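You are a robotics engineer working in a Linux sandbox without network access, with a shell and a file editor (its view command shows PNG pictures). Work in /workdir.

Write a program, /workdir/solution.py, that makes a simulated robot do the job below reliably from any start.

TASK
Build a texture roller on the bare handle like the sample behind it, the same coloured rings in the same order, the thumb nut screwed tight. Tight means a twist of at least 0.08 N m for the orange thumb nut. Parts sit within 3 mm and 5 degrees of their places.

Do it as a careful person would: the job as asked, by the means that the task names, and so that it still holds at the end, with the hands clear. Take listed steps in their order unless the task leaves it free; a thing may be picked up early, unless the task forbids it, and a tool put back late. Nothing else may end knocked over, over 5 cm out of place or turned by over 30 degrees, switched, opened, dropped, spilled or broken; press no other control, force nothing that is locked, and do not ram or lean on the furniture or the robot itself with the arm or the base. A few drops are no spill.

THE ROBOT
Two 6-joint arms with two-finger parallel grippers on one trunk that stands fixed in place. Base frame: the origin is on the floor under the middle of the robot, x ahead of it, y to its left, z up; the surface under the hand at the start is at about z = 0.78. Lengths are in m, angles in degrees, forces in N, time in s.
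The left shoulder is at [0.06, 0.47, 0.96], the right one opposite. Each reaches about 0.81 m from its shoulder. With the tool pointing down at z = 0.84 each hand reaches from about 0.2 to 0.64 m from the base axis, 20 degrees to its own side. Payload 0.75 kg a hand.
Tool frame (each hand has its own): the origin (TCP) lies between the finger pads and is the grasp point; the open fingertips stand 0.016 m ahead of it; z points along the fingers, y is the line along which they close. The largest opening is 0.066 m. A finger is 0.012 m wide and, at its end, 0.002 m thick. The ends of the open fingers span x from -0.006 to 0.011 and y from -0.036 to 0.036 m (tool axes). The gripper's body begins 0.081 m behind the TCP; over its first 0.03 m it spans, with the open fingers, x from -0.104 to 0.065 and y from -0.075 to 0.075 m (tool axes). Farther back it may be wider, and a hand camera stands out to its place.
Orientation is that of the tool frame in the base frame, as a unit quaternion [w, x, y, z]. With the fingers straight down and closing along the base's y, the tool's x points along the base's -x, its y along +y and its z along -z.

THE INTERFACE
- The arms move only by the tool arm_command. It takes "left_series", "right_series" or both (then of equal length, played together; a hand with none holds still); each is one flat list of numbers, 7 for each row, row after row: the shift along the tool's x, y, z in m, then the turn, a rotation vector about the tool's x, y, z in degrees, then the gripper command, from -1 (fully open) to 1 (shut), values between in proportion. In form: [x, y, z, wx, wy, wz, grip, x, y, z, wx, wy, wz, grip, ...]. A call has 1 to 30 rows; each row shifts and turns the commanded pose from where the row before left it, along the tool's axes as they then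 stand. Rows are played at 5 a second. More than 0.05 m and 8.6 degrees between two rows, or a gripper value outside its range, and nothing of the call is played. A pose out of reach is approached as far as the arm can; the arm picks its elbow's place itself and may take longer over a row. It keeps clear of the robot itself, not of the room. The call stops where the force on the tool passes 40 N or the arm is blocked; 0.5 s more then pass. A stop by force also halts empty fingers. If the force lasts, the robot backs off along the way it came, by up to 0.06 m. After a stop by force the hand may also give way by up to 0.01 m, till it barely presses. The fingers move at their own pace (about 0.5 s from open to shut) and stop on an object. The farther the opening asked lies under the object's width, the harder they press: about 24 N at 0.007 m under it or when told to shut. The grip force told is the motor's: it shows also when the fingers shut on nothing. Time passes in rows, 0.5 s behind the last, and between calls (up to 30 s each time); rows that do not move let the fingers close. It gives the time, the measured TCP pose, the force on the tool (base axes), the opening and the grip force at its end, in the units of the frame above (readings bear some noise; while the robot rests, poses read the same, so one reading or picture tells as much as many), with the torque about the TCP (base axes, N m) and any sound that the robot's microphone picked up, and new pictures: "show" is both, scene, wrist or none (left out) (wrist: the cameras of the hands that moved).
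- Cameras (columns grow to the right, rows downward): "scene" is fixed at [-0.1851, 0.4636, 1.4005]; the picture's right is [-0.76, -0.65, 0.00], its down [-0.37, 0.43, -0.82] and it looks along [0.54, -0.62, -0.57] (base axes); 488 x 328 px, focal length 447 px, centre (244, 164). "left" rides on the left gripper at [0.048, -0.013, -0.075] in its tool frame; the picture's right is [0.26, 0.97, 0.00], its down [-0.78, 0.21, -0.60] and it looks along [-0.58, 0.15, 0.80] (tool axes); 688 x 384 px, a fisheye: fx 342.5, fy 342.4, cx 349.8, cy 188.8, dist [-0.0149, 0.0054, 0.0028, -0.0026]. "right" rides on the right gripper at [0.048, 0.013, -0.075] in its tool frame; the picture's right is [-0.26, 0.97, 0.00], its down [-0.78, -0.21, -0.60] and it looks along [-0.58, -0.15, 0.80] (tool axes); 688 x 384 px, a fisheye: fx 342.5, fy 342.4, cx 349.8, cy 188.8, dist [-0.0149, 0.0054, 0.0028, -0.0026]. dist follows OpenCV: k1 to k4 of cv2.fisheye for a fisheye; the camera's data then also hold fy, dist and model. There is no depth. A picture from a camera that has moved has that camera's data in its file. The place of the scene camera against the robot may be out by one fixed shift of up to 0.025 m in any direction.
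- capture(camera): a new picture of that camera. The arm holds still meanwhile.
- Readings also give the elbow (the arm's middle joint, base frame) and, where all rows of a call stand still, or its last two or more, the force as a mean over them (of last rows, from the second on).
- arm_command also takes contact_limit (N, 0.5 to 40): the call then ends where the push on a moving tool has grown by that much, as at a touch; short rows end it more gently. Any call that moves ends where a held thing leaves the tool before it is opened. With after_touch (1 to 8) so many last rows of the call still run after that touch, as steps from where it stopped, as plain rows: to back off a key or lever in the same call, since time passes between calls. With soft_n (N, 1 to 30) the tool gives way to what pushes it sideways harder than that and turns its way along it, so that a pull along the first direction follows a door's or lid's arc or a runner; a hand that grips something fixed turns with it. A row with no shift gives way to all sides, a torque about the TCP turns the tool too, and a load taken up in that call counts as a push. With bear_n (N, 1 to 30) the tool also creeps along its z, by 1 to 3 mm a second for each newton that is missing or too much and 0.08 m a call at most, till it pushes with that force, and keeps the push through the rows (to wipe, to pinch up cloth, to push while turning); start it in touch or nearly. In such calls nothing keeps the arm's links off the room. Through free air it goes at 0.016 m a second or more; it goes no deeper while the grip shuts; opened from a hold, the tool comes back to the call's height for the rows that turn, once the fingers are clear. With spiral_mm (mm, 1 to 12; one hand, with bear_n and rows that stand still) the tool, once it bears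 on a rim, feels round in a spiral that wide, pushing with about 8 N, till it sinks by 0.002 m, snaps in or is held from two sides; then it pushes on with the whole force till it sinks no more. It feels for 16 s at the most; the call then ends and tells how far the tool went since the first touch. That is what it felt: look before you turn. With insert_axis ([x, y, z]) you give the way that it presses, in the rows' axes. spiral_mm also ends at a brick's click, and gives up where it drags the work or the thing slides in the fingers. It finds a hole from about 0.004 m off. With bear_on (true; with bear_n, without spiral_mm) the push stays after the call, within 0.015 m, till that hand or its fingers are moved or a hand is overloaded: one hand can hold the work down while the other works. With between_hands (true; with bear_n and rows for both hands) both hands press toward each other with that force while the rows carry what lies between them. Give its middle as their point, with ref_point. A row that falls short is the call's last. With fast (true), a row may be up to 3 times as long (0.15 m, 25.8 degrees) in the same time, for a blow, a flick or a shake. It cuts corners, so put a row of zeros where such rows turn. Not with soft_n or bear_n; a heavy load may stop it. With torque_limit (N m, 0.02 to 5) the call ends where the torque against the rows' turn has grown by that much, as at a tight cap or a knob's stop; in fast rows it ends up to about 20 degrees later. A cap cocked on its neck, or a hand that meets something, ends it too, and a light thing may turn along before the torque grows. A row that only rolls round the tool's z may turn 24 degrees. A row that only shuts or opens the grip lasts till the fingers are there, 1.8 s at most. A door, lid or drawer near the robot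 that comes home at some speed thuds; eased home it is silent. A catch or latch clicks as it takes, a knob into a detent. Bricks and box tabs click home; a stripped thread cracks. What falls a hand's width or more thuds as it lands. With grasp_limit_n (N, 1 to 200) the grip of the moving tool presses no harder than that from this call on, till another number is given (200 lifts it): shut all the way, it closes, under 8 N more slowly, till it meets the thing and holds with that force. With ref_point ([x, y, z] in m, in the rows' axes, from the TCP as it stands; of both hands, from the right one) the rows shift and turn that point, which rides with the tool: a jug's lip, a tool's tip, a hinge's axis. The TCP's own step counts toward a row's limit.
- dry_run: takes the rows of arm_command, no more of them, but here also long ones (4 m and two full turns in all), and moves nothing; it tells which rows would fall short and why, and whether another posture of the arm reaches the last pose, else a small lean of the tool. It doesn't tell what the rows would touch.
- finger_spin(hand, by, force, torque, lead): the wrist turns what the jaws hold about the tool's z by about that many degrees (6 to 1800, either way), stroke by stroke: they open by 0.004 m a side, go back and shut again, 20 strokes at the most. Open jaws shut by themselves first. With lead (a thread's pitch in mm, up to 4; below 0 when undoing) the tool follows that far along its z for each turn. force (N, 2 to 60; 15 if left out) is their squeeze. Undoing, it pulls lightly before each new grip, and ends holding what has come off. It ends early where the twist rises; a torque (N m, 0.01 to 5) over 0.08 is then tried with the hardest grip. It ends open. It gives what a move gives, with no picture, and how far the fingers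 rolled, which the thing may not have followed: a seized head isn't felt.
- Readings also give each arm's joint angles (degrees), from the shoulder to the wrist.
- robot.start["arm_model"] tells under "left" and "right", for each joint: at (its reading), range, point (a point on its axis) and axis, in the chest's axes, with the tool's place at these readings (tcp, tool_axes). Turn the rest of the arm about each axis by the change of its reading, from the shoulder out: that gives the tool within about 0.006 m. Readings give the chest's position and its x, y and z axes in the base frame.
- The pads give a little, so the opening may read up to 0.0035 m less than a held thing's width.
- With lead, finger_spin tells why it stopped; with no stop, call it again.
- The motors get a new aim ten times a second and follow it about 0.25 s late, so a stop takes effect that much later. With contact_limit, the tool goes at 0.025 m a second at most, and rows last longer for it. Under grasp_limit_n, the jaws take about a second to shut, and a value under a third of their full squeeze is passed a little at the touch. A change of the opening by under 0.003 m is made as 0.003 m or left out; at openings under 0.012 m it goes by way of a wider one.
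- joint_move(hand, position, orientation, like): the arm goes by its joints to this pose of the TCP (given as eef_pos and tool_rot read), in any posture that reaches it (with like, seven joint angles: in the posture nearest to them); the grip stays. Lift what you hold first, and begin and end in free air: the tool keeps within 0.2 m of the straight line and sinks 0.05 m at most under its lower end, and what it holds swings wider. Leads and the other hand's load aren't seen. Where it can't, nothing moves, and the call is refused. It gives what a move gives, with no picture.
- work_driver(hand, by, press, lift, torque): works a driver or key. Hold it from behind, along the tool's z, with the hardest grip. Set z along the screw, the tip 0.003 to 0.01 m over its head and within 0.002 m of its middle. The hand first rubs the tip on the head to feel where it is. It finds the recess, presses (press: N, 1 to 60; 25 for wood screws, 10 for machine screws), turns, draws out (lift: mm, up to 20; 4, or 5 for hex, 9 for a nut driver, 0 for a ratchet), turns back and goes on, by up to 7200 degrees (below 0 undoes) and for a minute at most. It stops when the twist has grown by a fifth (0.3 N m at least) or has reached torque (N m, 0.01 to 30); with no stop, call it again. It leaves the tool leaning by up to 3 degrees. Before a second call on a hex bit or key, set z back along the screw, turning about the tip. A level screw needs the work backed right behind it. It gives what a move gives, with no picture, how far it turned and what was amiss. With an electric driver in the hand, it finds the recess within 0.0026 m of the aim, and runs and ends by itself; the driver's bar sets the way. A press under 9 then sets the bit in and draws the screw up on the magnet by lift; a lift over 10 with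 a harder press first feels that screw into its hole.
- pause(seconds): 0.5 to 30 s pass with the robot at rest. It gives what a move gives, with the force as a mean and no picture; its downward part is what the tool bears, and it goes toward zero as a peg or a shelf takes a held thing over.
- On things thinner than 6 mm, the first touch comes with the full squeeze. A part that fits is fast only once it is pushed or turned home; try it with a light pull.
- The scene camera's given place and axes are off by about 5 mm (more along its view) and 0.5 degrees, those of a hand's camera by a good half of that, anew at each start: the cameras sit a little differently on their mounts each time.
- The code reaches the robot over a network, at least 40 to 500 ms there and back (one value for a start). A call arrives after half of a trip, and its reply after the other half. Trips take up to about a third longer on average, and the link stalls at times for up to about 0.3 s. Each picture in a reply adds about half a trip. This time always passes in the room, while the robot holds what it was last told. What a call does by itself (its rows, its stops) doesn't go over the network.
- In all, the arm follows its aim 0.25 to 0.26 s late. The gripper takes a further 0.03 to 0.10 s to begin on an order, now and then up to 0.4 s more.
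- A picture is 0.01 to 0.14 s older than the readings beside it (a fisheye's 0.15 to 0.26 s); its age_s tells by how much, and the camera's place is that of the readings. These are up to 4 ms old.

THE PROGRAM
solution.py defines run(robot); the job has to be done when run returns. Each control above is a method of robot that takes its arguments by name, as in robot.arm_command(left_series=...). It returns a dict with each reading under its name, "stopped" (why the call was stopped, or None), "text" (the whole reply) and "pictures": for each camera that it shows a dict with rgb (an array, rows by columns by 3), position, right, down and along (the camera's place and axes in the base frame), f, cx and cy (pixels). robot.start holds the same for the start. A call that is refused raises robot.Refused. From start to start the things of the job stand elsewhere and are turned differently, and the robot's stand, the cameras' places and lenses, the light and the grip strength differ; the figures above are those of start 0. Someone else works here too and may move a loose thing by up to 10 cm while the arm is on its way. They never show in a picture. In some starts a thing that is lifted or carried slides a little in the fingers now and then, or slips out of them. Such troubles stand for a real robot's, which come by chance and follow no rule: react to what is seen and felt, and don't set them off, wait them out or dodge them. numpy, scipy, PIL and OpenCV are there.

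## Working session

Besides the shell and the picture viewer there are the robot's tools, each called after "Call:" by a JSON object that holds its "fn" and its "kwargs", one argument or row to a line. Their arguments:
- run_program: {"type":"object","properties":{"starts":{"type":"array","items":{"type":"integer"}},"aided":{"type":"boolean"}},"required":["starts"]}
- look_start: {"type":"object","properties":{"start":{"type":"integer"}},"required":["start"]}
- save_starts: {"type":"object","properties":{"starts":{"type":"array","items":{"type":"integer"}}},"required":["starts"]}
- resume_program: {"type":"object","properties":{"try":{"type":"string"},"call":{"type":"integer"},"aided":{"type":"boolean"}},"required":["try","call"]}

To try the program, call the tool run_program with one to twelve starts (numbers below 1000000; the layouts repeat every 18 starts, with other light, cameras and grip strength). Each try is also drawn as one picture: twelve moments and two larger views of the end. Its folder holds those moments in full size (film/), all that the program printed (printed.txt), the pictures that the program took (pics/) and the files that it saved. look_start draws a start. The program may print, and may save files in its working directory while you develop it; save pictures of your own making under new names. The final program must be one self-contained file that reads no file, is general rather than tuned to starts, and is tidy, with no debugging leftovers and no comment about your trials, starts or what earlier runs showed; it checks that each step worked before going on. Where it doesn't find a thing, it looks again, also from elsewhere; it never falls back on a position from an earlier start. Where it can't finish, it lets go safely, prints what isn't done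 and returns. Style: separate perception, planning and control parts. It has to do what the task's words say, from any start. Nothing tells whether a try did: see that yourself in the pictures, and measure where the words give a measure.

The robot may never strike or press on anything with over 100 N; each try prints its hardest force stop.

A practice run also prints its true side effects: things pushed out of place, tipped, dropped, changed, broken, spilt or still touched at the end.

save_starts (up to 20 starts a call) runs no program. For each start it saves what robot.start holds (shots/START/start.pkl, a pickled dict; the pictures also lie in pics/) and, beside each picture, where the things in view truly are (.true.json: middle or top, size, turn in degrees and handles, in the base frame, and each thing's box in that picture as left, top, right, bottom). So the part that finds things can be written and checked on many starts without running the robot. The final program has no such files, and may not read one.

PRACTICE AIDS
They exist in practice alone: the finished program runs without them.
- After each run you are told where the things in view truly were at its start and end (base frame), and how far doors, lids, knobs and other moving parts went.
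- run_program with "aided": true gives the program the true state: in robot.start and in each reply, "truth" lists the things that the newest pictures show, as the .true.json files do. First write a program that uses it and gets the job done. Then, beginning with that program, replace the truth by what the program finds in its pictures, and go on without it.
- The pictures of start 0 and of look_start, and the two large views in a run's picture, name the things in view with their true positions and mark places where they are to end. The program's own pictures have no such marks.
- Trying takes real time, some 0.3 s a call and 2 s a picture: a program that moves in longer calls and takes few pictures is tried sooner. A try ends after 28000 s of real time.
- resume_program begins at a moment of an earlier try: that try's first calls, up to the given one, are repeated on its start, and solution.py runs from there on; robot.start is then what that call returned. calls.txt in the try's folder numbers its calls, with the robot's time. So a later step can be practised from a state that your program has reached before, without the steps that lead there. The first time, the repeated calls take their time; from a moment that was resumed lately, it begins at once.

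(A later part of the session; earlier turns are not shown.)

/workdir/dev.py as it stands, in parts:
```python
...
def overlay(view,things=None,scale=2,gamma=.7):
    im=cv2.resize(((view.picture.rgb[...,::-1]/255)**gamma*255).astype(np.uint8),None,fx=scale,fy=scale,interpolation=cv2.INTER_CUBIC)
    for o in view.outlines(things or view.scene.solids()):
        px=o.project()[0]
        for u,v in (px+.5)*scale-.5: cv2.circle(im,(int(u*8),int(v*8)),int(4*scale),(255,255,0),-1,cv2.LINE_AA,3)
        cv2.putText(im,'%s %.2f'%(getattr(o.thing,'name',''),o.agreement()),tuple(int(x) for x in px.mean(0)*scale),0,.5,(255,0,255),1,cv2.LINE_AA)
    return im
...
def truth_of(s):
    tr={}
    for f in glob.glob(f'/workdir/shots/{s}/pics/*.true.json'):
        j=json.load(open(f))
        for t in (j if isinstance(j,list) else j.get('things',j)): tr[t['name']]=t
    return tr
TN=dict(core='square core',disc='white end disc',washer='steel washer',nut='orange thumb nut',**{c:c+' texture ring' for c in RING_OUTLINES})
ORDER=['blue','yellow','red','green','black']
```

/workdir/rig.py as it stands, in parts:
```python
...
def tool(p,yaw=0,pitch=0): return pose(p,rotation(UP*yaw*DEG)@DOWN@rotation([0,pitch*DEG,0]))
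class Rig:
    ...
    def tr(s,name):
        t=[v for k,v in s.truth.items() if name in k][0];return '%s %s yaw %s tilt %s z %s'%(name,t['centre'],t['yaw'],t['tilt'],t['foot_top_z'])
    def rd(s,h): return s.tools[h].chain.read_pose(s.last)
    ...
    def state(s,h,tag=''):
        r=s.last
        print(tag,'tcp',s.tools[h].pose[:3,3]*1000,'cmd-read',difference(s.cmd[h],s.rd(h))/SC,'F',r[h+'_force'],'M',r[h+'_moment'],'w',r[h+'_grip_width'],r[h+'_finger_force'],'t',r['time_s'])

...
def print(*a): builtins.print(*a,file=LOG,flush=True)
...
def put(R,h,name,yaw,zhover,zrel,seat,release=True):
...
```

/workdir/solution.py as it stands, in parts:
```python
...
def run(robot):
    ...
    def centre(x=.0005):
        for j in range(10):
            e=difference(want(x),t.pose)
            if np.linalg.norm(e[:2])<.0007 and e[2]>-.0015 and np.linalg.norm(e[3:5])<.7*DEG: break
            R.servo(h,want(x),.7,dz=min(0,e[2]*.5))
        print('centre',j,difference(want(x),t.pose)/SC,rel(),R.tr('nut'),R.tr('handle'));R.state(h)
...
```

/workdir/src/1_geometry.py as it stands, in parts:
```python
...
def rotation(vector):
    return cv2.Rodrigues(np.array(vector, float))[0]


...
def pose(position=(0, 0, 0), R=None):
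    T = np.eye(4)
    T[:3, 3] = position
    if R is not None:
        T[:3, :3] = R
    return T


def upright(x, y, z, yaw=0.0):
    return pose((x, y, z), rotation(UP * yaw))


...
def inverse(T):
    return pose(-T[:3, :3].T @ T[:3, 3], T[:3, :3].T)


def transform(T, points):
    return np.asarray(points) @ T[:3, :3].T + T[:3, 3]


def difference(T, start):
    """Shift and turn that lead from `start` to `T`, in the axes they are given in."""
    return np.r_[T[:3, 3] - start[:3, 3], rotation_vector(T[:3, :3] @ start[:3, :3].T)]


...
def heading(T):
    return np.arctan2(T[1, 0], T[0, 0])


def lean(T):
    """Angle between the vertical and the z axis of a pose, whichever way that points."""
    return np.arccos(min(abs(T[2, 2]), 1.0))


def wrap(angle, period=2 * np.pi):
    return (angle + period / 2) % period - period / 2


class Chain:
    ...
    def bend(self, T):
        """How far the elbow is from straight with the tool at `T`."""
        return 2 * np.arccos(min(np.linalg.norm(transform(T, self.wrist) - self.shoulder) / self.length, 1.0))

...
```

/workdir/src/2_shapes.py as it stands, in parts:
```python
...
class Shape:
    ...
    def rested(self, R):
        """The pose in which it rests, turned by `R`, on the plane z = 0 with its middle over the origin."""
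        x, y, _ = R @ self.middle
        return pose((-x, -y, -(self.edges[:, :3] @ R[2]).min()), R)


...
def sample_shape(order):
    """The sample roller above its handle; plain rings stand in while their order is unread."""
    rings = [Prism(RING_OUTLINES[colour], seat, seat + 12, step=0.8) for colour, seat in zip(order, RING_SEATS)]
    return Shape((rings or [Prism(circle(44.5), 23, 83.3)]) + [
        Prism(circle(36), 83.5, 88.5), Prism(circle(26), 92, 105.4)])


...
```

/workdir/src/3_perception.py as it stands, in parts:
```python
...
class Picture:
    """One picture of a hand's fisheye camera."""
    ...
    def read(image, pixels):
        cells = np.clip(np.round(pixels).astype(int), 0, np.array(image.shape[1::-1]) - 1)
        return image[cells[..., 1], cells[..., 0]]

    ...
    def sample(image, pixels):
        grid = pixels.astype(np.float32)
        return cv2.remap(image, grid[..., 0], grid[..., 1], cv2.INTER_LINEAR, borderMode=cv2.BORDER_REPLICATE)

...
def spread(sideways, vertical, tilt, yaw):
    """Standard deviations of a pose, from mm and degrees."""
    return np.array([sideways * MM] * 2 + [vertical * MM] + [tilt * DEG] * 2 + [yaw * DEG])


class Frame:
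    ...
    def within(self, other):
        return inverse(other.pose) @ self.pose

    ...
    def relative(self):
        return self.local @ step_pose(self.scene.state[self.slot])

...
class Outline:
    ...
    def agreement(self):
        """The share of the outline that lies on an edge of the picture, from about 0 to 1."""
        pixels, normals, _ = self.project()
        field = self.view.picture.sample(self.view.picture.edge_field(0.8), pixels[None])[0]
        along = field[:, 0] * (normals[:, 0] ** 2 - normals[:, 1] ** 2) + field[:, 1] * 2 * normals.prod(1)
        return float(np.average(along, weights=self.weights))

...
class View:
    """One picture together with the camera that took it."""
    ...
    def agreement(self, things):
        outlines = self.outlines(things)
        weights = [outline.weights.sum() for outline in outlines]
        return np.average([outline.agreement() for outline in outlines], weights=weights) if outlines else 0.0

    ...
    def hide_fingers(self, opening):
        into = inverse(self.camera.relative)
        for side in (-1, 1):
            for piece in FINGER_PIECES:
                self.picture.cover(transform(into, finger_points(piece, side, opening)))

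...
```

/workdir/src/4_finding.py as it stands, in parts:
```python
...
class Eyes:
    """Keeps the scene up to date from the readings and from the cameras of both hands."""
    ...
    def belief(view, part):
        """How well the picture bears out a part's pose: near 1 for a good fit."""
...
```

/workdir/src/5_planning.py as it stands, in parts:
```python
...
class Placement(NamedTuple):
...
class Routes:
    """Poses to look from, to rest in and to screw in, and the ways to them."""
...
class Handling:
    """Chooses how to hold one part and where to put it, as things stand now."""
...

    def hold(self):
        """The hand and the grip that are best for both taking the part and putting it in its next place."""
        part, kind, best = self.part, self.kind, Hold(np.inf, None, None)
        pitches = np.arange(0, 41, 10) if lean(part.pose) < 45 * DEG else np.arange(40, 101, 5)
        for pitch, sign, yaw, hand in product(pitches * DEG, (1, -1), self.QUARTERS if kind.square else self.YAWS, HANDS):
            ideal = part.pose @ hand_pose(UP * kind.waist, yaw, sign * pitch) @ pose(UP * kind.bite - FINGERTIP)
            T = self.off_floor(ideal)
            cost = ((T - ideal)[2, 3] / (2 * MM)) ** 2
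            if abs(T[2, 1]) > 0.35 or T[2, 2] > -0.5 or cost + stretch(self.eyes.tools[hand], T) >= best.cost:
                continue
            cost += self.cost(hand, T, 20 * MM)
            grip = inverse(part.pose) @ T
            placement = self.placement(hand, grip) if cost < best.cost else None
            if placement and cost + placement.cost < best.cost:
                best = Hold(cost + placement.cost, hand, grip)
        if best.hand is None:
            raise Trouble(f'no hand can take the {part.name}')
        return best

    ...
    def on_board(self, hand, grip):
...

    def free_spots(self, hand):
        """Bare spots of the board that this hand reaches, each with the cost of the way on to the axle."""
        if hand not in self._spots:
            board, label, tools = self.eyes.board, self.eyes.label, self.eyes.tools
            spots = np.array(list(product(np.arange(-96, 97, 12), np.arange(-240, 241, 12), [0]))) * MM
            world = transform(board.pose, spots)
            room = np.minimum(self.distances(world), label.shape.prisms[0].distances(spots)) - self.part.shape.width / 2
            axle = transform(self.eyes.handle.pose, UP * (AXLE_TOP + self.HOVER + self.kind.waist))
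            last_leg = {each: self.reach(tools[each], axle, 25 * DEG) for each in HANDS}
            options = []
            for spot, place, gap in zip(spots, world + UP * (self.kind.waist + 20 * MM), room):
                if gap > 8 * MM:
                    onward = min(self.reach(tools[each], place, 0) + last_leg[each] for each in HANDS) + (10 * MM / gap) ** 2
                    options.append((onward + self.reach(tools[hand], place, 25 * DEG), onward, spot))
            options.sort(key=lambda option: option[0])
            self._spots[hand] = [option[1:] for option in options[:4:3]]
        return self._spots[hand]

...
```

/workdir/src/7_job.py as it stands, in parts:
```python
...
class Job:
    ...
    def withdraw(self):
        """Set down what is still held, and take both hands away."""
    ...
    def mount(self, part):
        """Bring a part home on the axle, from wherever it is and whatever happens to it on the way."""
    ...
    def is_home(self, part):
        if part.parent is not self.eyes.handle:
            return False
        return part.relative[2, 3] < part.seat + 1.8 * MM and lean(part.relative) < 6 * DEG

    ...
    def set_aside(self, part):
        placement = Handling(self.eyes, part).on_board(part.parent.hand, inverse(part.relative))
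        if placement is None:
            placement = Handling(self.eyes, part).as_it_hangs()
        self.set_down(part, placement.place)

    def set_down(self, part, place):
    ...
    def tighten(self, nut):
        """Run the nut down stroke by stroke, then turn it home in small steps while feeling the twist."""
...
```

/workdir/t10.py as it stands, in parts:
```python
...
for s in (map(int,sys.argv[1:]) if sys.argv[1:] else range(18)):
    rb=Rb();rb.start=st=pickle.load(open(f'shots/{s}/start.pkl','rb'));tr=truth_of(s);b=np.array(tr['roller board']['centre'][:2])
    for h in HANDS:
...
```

```bash
cd /workdir; cat > ed.py <<'E'
def sub(f,a,b):
    import glob
    f=glob.glob(f'/workdir/src/{f}_*.py')[0] if isinstance(f,int) else f
    s=open(f).read();assert s.count(a)==1,(f,a[:80],s.count(a));open(f,'w').write(s.replace(a,b))
E
python - <<'E'
from ed import sub
sub(5,'''    def hold(self):
        """The hand and the grip that are best for both taking the part and putting it in its next place."""
''','''    def hold(self, near=None):
        """The hand and the grip that are best for both taking the part and putting it in its next place.

        A tool that is already `near` is kept as it stands unless that costs much more.
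        """
''')
sub(5,'''            if abs(T[2, 1]) > 0.35 or''','''            if near:
                cost += 3 * min(np.linalg.norm(difference(T, near.pose)[3:]) / (45 * DEG) + (hand != near.hand), 1.0) ** 2
            if abs(T[2, 1]) > 0.35 or''')
sub(5,'''    def free_spots(self, hand):''','''    def as_it_hangs(self, hand):
        """A place on the board for the part in its present attitude."""
        spot = self.free_spots(hand)[0][1]
        return Placement(np.inf, self.eyes.board, pose(spot) @ self.part.shape.rested(self.part.within(self.eyes.board)[:3, :3]))

    def free_spots(self, hand):''')
sub(7,'''        placement = Handling(self.eyes, part).on_board(part.parent.hand, inverse(part.relative))
        if placement is None:
            placement = Handling(self.eyes, part).as_it_hangs()
        self.set_down(part, placement.place)
''','''        handling, hand = Handling(self.eyes, part), part.parent.hand
        self.set_down(part, (handling.on_board(hand, inverse(part.relative)) or handling.as_it_hangs(hand)).place)
''')
E
cat > build.py <<'E'
import glob,sys
if sys.argv[1]=='final':
    open('/workdir/solution.py','w').write(''.join(open(f).read() for f in sorted(glob.glob('/workdir/src/[1-9]_*.py'))))
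else:
    open('/workdir/solution.py','w').write("import os,sys\nos.environ['OMP_NUM_THREADS']='1'\nsys.path.insert(0,'/workdir')\nimport hooks\ndef run(robot):\n    hooks.main(robot%s)\n"%''.join(','+a for a in sys.argv[2:]))
E
cat > hooks.py <<'E'
import dev,builtins,os,io,traceback,functools
from dev import *
cv2.setNumThreads(1)
class Pk(pickle.Pickler):
    def persistent_id(s,o):
        if isinstance(o,Proxy): return ('robot',)
        if isinstance(o,Kind): return ('kind',[n for n,k in KINDS.items() if k is o][0])
        if isinstance(o,Shape):
            for n,k in KINDS.items():
                for i,sh in enumerate(k.shapes):
                    if sh is o: return ('shape',n,i)
            n=len(o.prisms);return ('fix',{1:'label',3:'sample0',7:'sample',4:'handle'}.get(n,'board'))
class Upk(pickle.Unpickler):
    def persistent_load(s,p):
        if p[0]=='robot': return S.robot
        if p[0]=='kind': return KINDS[p[1]]
        if p[0]=='shape': return KINDS[p[1]].shapes[p[2]]
        return dict(label=label_shape,sample0=lambda:sample_shape([]),sample=lambda:sample_shape(ORDER),handle=handle_shape,board=board_shape)[p[1]]()
def dump(o,f): Pk(open(f,'wb')).dump(o)
def load(f): return Upk(open(f,'rb')).load()
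class S: robot=None;log=None;depth=0;n=0;t=0;truth={};nv=0;job=None;view=None;t0=time.process_time();last=None
def log(*a): builtins.print('%4d %5.0f %s'%(S.n,S.t,'  '*S.depth),*a,file=S.log,flush=True)
def say(*a): log('PRINT',*a);builtins.print(S.n,*a)
class Proxy:
    def __init__(s,r): s.r=r;s.start=r.start;s.Refused=r.Refused
    def took(s,r):
        S.n+=1;S.t=r.get('time_s',S.t)
        if 'time_s' in r: S.last=r
        for t in r.get('truth') or []: S.truth[t['name']]=dict(t,n=S.n)
        if r.get('stopped'): log('STOP',r['stopped'])
        for l in r['text'].split('\n'):
            if 'sound' in l.lower() or 'heard' in l.lower() or 'short' in l.lower(): log('TEXT',l[:200])
        return r
    def arm_command(s,**k): return s.took(s.r.arm_command(**k))
    def capture(s,**k): return s.took(s.r.capture(**k))
    def pause(s,**k): return s.took(s.r.pause(**k))
def tr(name):
    t=S.truth.get(TN.get(name,name));b=S.truth.get('roller board')
    if not t or not b: return ''
    return 'TRUE%s %s z%s yaw%s tilt%s'%('' if t['n']==S.n else '(old)',((np.array(t['centre'])-b['centre'])[:2]*1000).round(),((np.array(t['foot_top_z'])-.789)*1000).round(),t['yaw'],t['tilt'])
def est(p):
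    if not p.known: return p.name+' unknown'
    E=S.job.eyes;T=p.within(E.board);H=p.within(E.handle)
    s='%s[%s] %s z%.1f yaw%.0f tilt%.1f'%(p.name,p.parent.hand if p.held else p.parent.name,(transform(T,p.shape.middle)[:2]*1000).round(1),T[2,3]*1000,heading(T)/DEG,np.arccos(T[2,2])/DEG)
    if np.hypot(*H[:2,3])<.02: s+=' axle%s'%(H[:2,3]*1000).round(1)
    if p.held: s+=' inhand%s'%(p.relative[:3,3]*1000).round(1)
    return s
def fmt(a):
    if isinstance(a,Part): return a.name
    if isinstance(a,Arm): return a.hand
    if isinstance(a,np.ndarray) and a.shape==(4,4): return '%s yaw%.0f lean%.0f'%((a[:3,3]*1000).round(),wrap(heading(a)+np.pi*(a[2,2]<0))/DEG,lean(a)/DEG)
    if isinstance(a,(str,bool,int,float,list)) or a is None: return str(a)
    return ''
def shot(tag,view=None):
    view=view or S.view;cv2.imwrite('o%04d_%s.jpg'%(S.n,tag),overlay(view,scale=1.5),[1,80])
def hook(cls,name,after=None,before=None,quiet=False):
    f=getattr(cls,name);static=isinstance(cls.__dict__[name],staticmethod)
    @functools.wraps(f)
    def g(*a,**k):
        if not quiet: log(name,*map(fmt,a[0 if static else 1:]))
        if before: before(*a,**k)
        S.depth+=1;n=S.n
        try:
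            r=f(*a,**k)
            if after: S.n0=n;after(r,*a,**k)
            return r
        finally: S.depth-=1
    setattr(cls,name,staticmethod(g) if static else g)
def install():
    dev.print=say
    def keep(j,part): dump(j,'job_%s_%d.pkl'%(part.name,S.n))
    for n in 'survey find_fixture calibrate read_sample search pick take deliver set_aside set_down thread_on withdraw travel'.split(): hook(Job,n)
    hook(Job,'mount',before=keep,after=lambda r,j,p:log('MOUNTED',est(p),tr(p.name),'cpu %.0f'%(time.process_time()-S.t0)));hook(Job,'tighten',before=keep)
    def viewed(r,E,hand,reply=None): S.view=r;dump((E,hand,r.picture.rgb.astype(np.uint8),r.picture.focal,r.picture.centre,r.picture.bend,S.truth),'view_%04d_%s.pkl'%(S.n,hand))
    hook(Eyes,'view',quiet=True,after=viewed)
    def watched(r,E,hand,part):
        log('watch',r,est(part),'b%.2f'%(E.belief(S.view,part) if part.known else 0),'fix%.2f'%S.view.agreement([E.board,E.label,E.sample,E.handle]),tr(part.name));shot(part.name)
    hook(Eyes,'watch',quiet=True,after=watched)
    hook(Eyes,'find',quiet=True,after=lambda r,E,v,p:(log('find',r,est(p),tr(p.name)),shot('find')))
    for n in ('find_fixture','recognise_fixture'): hook(Eyes,n,quiet=True,after=lambda r,E,v,n=n:(log(n,r,v.camera.parent.hand,(E.board.pose[:3,3]*1000).round() if E.board.known else '',v.camera.parent.error/DEG),shot('fix'+v.camera.parent.hand,v)))
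    hook(Eyes,'take_stock',quiet=True,after=lambda r,E,v:(log('stock',*[n for n,p in E.parts.items() if p.known],'fix%.2f'%v.agreement([E.board,E.label,E.sample,E.handle])),shot('stock',v)))
    hook(Eyes,'read_rings',quiet=True,after=lambda r,*a:log('rings',r))
    hook(Handling,'hold',quiet=True,after=lambda r,H,near=None:log('hold %.1f'%r.cost,r.hand,fmt(H.part.pose@r.grip),'->',(lambda p:'%.1f %s %s tool %s'%(p.cost,p.base.name,fmt(p.place),fmt(p.base.pose@p.place@r.grip)))(H.placement(r.hand,r.grip))))
    def settled(r,A,goal,point=FINGERTIP,**k): log('settled %d'%(S.n-S.n0),((transform(A.tool.pose,point)-transform(goal,point))*1000).round(1),'lag',((A.command-A.tool.read_pose)[:3,3]*1000).round(1),'q',(A.tool.joints/DEG).round())
    hook(Arm,'settle',quiet=True,after=settled)
    hook(Arm,'shut',quiet=True,after=lambda r,A:log('shut %.1f'%(A.tool.opening*1000)))
    hook(Arm,'roll',quiet=True,after=lambda r,A,*a,**k:log('rolled to %.0f twist %.2f'%(A.rolled/DEG,A.tool.twist)))
    hook(Arm,'turn_about',quiet=True,after=lambda r,A,*a,**k:log('turned to %.0f twist %.2f w %.1f'%(A.rolled/DEG,A.tool.twist,A.tool.opening*1000)))
def load_view(f):
    E,hand,rgb,focal,centre,bend,S.truth=load(f)
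    v=View(E.scene,E.cameras[hand],Picture(dict(rgb=rgb,f=focal[0],fy=focal[1],cx=centre[0],cy=centre[1],dist=bend[:-1][::-1])));v.hide_fingers(E.tools[hand].opening)
    class J: eyes=E
    S.job=J;S.view=v;E.view=lambda h,reply=None:v
    return E,hand,v
def main(robot,state=None,script=None):
    S.log=open('log.txt','w');S.robot=Proxy(robot);install()
    for t in robot.start.get('truth') or []: S.truth[t['name']]=dict(t,n=0)
    try:
        if state:
            S.n=int(state.split('_')[-1][:-4]);S.job=j=load(state)
        else: S.job=j=Job(S.robot)
        if script: exec(compile(open('/workdir/'+script).read(),script,'exec'),dict(globals(),j=j))
        elif state:
            names=['core',*j.order,'disc','washer','nut']
            for n in names:
                if not j.is_home(j.eyes.parts[n]): j.mount(j.eyes.parts[n])
            j.tighten(j.eyes.parts['nut']);j.withdraw()
        else: j.run()
    except Exception:
        say(traceback.format_exc())
    say('end cpu %.0f'%(time.process_time()-S.t0))
E
cat > t11.py <<'E'
from hooks import *
import sys
class Rb: pass
for s in (map(int,sys.argv[1:]) if sys.argv[1:] else range(18)):
    rb=Rb();rb.start=st=pickle.load(open(f'shots/{s}/start.pkl','rb'));t=truth_of(s);b=np.array(t['roller board']['centre'][:2])
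    E=Eyes(rb);Z=spread(1,1,1,1);E.board.put(None,upright(*b,.789),Z);E.label.put(E.board,np.eye(4),Z)
    E.sample.put(E.board,upright(*np.multiply(SAMPLE_SPOT,MM),0),Z);E.handle.put(E.board,upright(*np.multiply(AXLE_SPOT,MM),0),Z)
    for n,p in E.parts.items():
        if TN[n] not in t: continue
        x=t[TN[n]];c=np.r_[x['centre'][:2]-b,x['foot_top_z'][0]-.789]
        p.put(E.board,upright(*c,np.radians(x['yaw'])) if x['tilt']<45 else upright(*c,-np.pi/2)@p.shape.rested(rotation((0,100*DEG,0))),Z)
    for n,seat in [*SEATS.items(),*zip(ORDER,RING_SEATS*MM)]: E.parts[n].seat=seat
    R=Routes(E);print('LAYOUT',s)
    for n in ['core',*ORDER,'disc','washer','nut']:
        p=E.parts[n];t0=time.time();out=[]
        for k in range(3):
            H=Handling(E,p);h=H.hold();pl=H.placement(h.hand,h.grip);T=pl.base.pose@pl.place@h.grip
            out.append('%s %.1f lean %.0f>%.0f bend %.0f>%.0f %s'%(h.hand[0],h.cost,lean(p.pose@h.grip)/DEG,lean(T)/DEG,E.tools[h.hand].bend(p.pose@h.grip)/DEG,E.tools[h.hand].bend(T)/DEG,(pl.place[:2,3]*1000).round() if pl.base is E.board else ''))
            p.put(pl.base,pl.place if pl.base is E.board else upright(0,0,p.seat,heading(pl.place)),Z)
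            if pl.base is E.handle: break
        print('  %-7s'%n,' | '.join(out),'%.1fs'%(time.time()-t0))
E
export OMP_NUM_THREADS=1; python t11.py 0 1 5 11 12 17
```

```text
LAYOUT 0
  core    r 0.6 lean 10>10 bend 107>51  0.2s
  blue    l 0.2 lean 0>0 bend 94>54  0.0s
  yellow  l 0.5 lean 0>0 bend 60>54  0.0s
  red     l 0.2 lean 0>0 bend 107>54  0.0s
  green   l 0.3 lean 0>0 bend 92>54  0.0s
  black   l 0.2 lean 0>0 bend 77>54  0.0s
  disc    r 0.3 lean 0>0 bend 91>40  0.3s
  washer  r 0.7 lean 0>0 bend 100>40  0.4s
  nut     r 0.4 lean 0>0 bend 120>39  0.4s
LAYOUT 1
  core    r 4.6 lean 0>0 bend 104>44 [-96. -60.] | l 0.1 lean 0>0 bend 56>66  0.9s
  blue    l 0.1 lean 0>0 bend 97>72  0.0s
  yellow  l 0.5 lean 0>0 bend 67>72  0.0s
  red     l 0.1 lean 0>0 bend 113>72  0.0s
  green   l 0.3 lean 0>0 bend 103>72  0.0s
  black   l 0.1 lean 0>0 bend 77>72  0.0s
  disc    r 5.5 lean 0>0 bend 62>43 [-96. -48.] | l 1.3 lean 0>0 bend 62>71  1.9s
  washer  l 3.5 lean 20>20 bend 36>92  2.4s
  nut     r 4.8 lean 0>0 bend 90>48 [-96. -60.] | l 0.5 lean 0>0 bend 58>70  2.3s
LAYOUT 5
  core    r 9.5 lean 40>40 bend 76>46  0.4s
  blue    l 0.7 lean 10>10 bend 76>47  0.2s
  yellow  l 2.6 lean 20>20 bend 48>62  0.0s
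  red     l 0.7 lean 10>10 bend 94>47  0.2s
  green   l 0.8 lean 10>10 bend 82>47  0.2s
  black   l 0.7 lean 10>10 bend 50>47  0.2s
  disc    r 6.7 lean 30>30 bend 66>33  1.1s
  washer  r 7.7 lean 20>20 bend 80>44 [-96.  12.] | l 4.6 lean 10>10 bend 52>45  1.8s
  nut     r 6.9 lean 30>30 bend 77>32  1.5s
LAYOUT 11
  core    r 8.2 lean 20>20 bend 79>32 [-96. -60.] | l 0.1 lean 0>0 bend 48>52  0.8s
  blue    l 0.1 lean 0>0 bend 76>59  0.0s
  yellow  l 1.0 lean 10>10 bend 53>72  0.0s
  red     l 0.1 lean 0>0 bend 96>59  0.0s
  green   l 0.2 lean 0>0 bend 88>59  0.0s
  black   l 0.1 lean 0>0 bend 48>59  0.0s
  disc    r 8.8 lean 20>20 bend 46>54 [ -96. -108.] | l 1.9 lean 0>0 bend 34>57  1.1s
  washer  l 6.3 lean 20>20 bend 25>82  1.7s
  nut     r 7.6 lean 20>20 bend 52>40 [-96. -72.] | l 0.3 lean 0>0 bend 46>56  1.7s
LAYOUT 12
  core    r 24.5 lean 0>80 bend 106>45  1.9s
  blue    l 0.2 lean 0>0 bend 79>46  0.0s
  yellow  l 0.9 lean 0>0 bend 37>46  0.0s
  red     l 0.2 lean 0>0 bend 97>46  0.0s
  green   l 0.3 lean 0>0 bend 84>46  0.0s
  black   l 0.2 lean 0>0 bend 55>46  0.0s
  disc    r 5.3 lean 20>20 bend 48>30  1.4s
  washer  r 5.7 lean 10>10 bend 82>57 [-96. -24.] | l 3.9 lean 0>0 bend 43>44  2.2s
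  nut     r 5.2 lean 20>20 bend 60>28  1.6s
LAYOUT 17
  core    r 4.6 lean 20>20 bend 29>44  0.2s
  blue    l 0.8 lean 10>10 bend 81>44  0.2s
  yellow  l 1.3 lean 10>10 bend 38>44  0.2s
  red     l 0.8 lean 10>10 bend 97>44  0.2s
  green   l 0.9 lean 10>10 bend 82>44  0.2s
  black   l 0.8 lean 10>10 bend 59>44  0.3s
  disc    r 2.5 lean 20>20 bend 84>50  0.9s
  washer  r 3.1 lean 10>10 bend 69>33  1.2s
  nut     r 2.7 lean 20>20 bend 93>49  0.9s
```

```bash
cd /workdir; python build.py dev
```

```text
(no output)
```

Call:
{"fn": "run_program", "kwargs": {
  "starts": [0,1],
  "aided": true
}}

```text
start 0: the program ran to its end; ended at 596 s after 386 calls; force stops 0; side effects: tr nut on the floor; picture: runs/012_start0/film.png
truly, at the start (base frame, m): square core middle [0.266, -0.146, 0.822], turned -45.0 degrees; blue texture ring middle [0.368, 0.203, 0.795], turned -90.0 degrees; yellow texture ring middle [0.446, 0.123, 0.795], turned -90.0 degrees; red texture ring middle [0.29, 0.203, 0.795], turned -90.0 degrees; green texture ring middle [0.29, 0.123, 0.795], turned -90.0 degrees; black texture ring middle [0.446, 0.203, 0.795], turned -90.0 degrees; white end disc middle [0.418, -0.257, 0.799], turned -90.0 degrees; steel washer middle [0.323, -0.193, 0.798], turned -90.0 degrees; orange thumb nut middle [0.349, -0.396, 0.787], turned -26.0 degrees; bare roller handle middle [0.318, -0.053, 0.84], turned -90.0 degrees; sample roller middle [0.446, -0.049, 0.842], turned -90.0 degrees; roller board middle [0.368, -0.025, 0.79], turned -90.0 degrees; purple texture ring middle [0.368, 0.123, 0.795], turned -90.0 degrees; black marker middle [0.553, -0.298, 0.788], turned -137.0 degrees; black ink pad lid middle [0.593, -0.124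, 0.794], turned -138.0 degrees; black ink pad middle [0.593, -0.124, 0.787], turned -138.0 degrees
truly, at the end (base frame, m): blue texture ring middle [0.317, 0.015, 0.818], turned -136.0 degrees; yellow texture ring middle [0.316, 0.014, 0.83], turned -46.0 degrees; red texture ring middle [0.316, 0.014, 0.842], turned -46.0 degrees; green texture ring middle [0.316, 0.015, 0.854], turned -136.0 degrees; black texture ring middle [0.316, 0.015, 0.866], turned -136.0 degrees; white end disc middle [0.317, 0.015, 0.875], turned -12.0 degrees; steel washer middle [0.317, 0.015, 0.879], turned -30.0 degrees; purple texture ring middle [0.367, 0.122, 0.795], turned -90.0 degrees; black marker middle [0.553, -0.298, 0.788], turned -137.0 degrees; bare roller handle middle [0.316, -0.053, 0.84], turned -90.0 degrees; ochre paint tube cap middle [0.613, -0.24, 0.799], turned 118.0 degrees; roller board middle [0.366, -0.026, 0.79], turned -90.0 degrees; white paper scrap middle [0.604, -0.196, 0.78], its own corners [[0.57, -0.192, 0.78], [0.578, -0.256, 0.78], [0.633, -0.18, 0.78], [0.633, -0.153, 0.78]], 100% lying open; sample roller middle [0.444, -0.05, 0.842], turned -90.0 degrees
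106 Trying again, as the yellow has moved.
385 Giving up, as the nut is nowhere in sight. Not done: put on the nut, tighten the nut.
386 end cpu 96

start 1: the program ran to its end; ended at 802 s after 487 calls; force stops 0; side effects: none; picture: runs/012_start1/film.png
truly, at the start (base frame, m): square core middle [0.37, -0.285, 0.813], turned -157.0 degrees; blue texture ring middle [0.418, 0.303, 0.795], turned -90.0 degrees; yellow texture ring middle [0.496, 0.223, 0.795], turned -90.0 degrees; red texture ring middle [0.34, 0.303, 0.795], turned -90.0 degrees; green texture ring middle [0.34, 0.223, 0.795], turned -90.0 degrees; black texture ring middle [0.496, 0.303, 0.795], turned -90.0 degrees; white end disc middle [0.468, -0.157, 0.799], turned -90.0 degrees; steel washer middle [0.373, -0.093, 0.798], turned -90.0 degrees; orange thumb nut middle [0.378, -0.191, 0.796], turned 69.0 degrees; bare roller handle middle [0.368, 0.047, 0.84], turned -90.0 degrees; sample roller middle [0.496, 0.051, 0.842], turned -90.0 degrees; roller board middle [0.418, 0.075, 0.79], turned -90.0 degrees; purple texture ring middle [0.418, 0.223, 0.795], turned -90.0 degrees; black marker middle [0.603, -0.198, 0.788], turned -137.0 degrees; ochre paint tube cap middle [0.663, -0.14, 0.799], turned 118.0 degrees; white paper scrap middle [0.654, -0.096, 0.78], its own corners [[0.62, -0.092, 0.78], [0.628, -0.156, 0.78], [0.683, -0.08, 0.78], [0.683, -0.053, 0.78]], 100% lying open
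truly, at the end (base frame, m): blue texture ring middle [0.368, 0.115, 0.818], turned -141.0 degrees; yellow texture ring middle [0.368, 0.115, 0.83], turned -142.0 degrees; red texture ring middle [0.368, 0.115, 0.842], turned -142.0 degrees; green texture ring middle [0.368, 0.115, 0.854], turned -142.0 degrees; black texture ring middle [0.368, 0.115, 0.866], turned -142.0 degrees; white end disc middle [0.368, 0.115, 0.875], turned -176.0 degrees; orange thumb nut middle [0.368, 0.115, 0.888], turned 44.0 degrees; purple texture ring middle [0.418, 0.223, 0.795], turned -90.0 degrees; sample roller middle [0.496, 0.051, 0.842], turned -90.0 degrees; bare roller handle middle [0.368, 0.048, 0.84], turned -91.0 degrees; roller board middle [0.418, 0.075, 0.79], turned -90.0 degrees; black marker middle [0.603, -0.198, 0.788], turned -137.0 degrees
truly, parts that move: punch button slides from 0 (shut) to 4 (open) mm: -0 at the start, -0 to -0 on the way, -0 at the end
321 Trying again, as the washer is no longer where it was.
327 Trying again, as the washer is no longer where it was.
377 Trying again, as the left hand cannot reach its goal.
484 Giving up, as the nut has jammed above its seat. Not done: tighten the nut.
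487 end cpu 97
```

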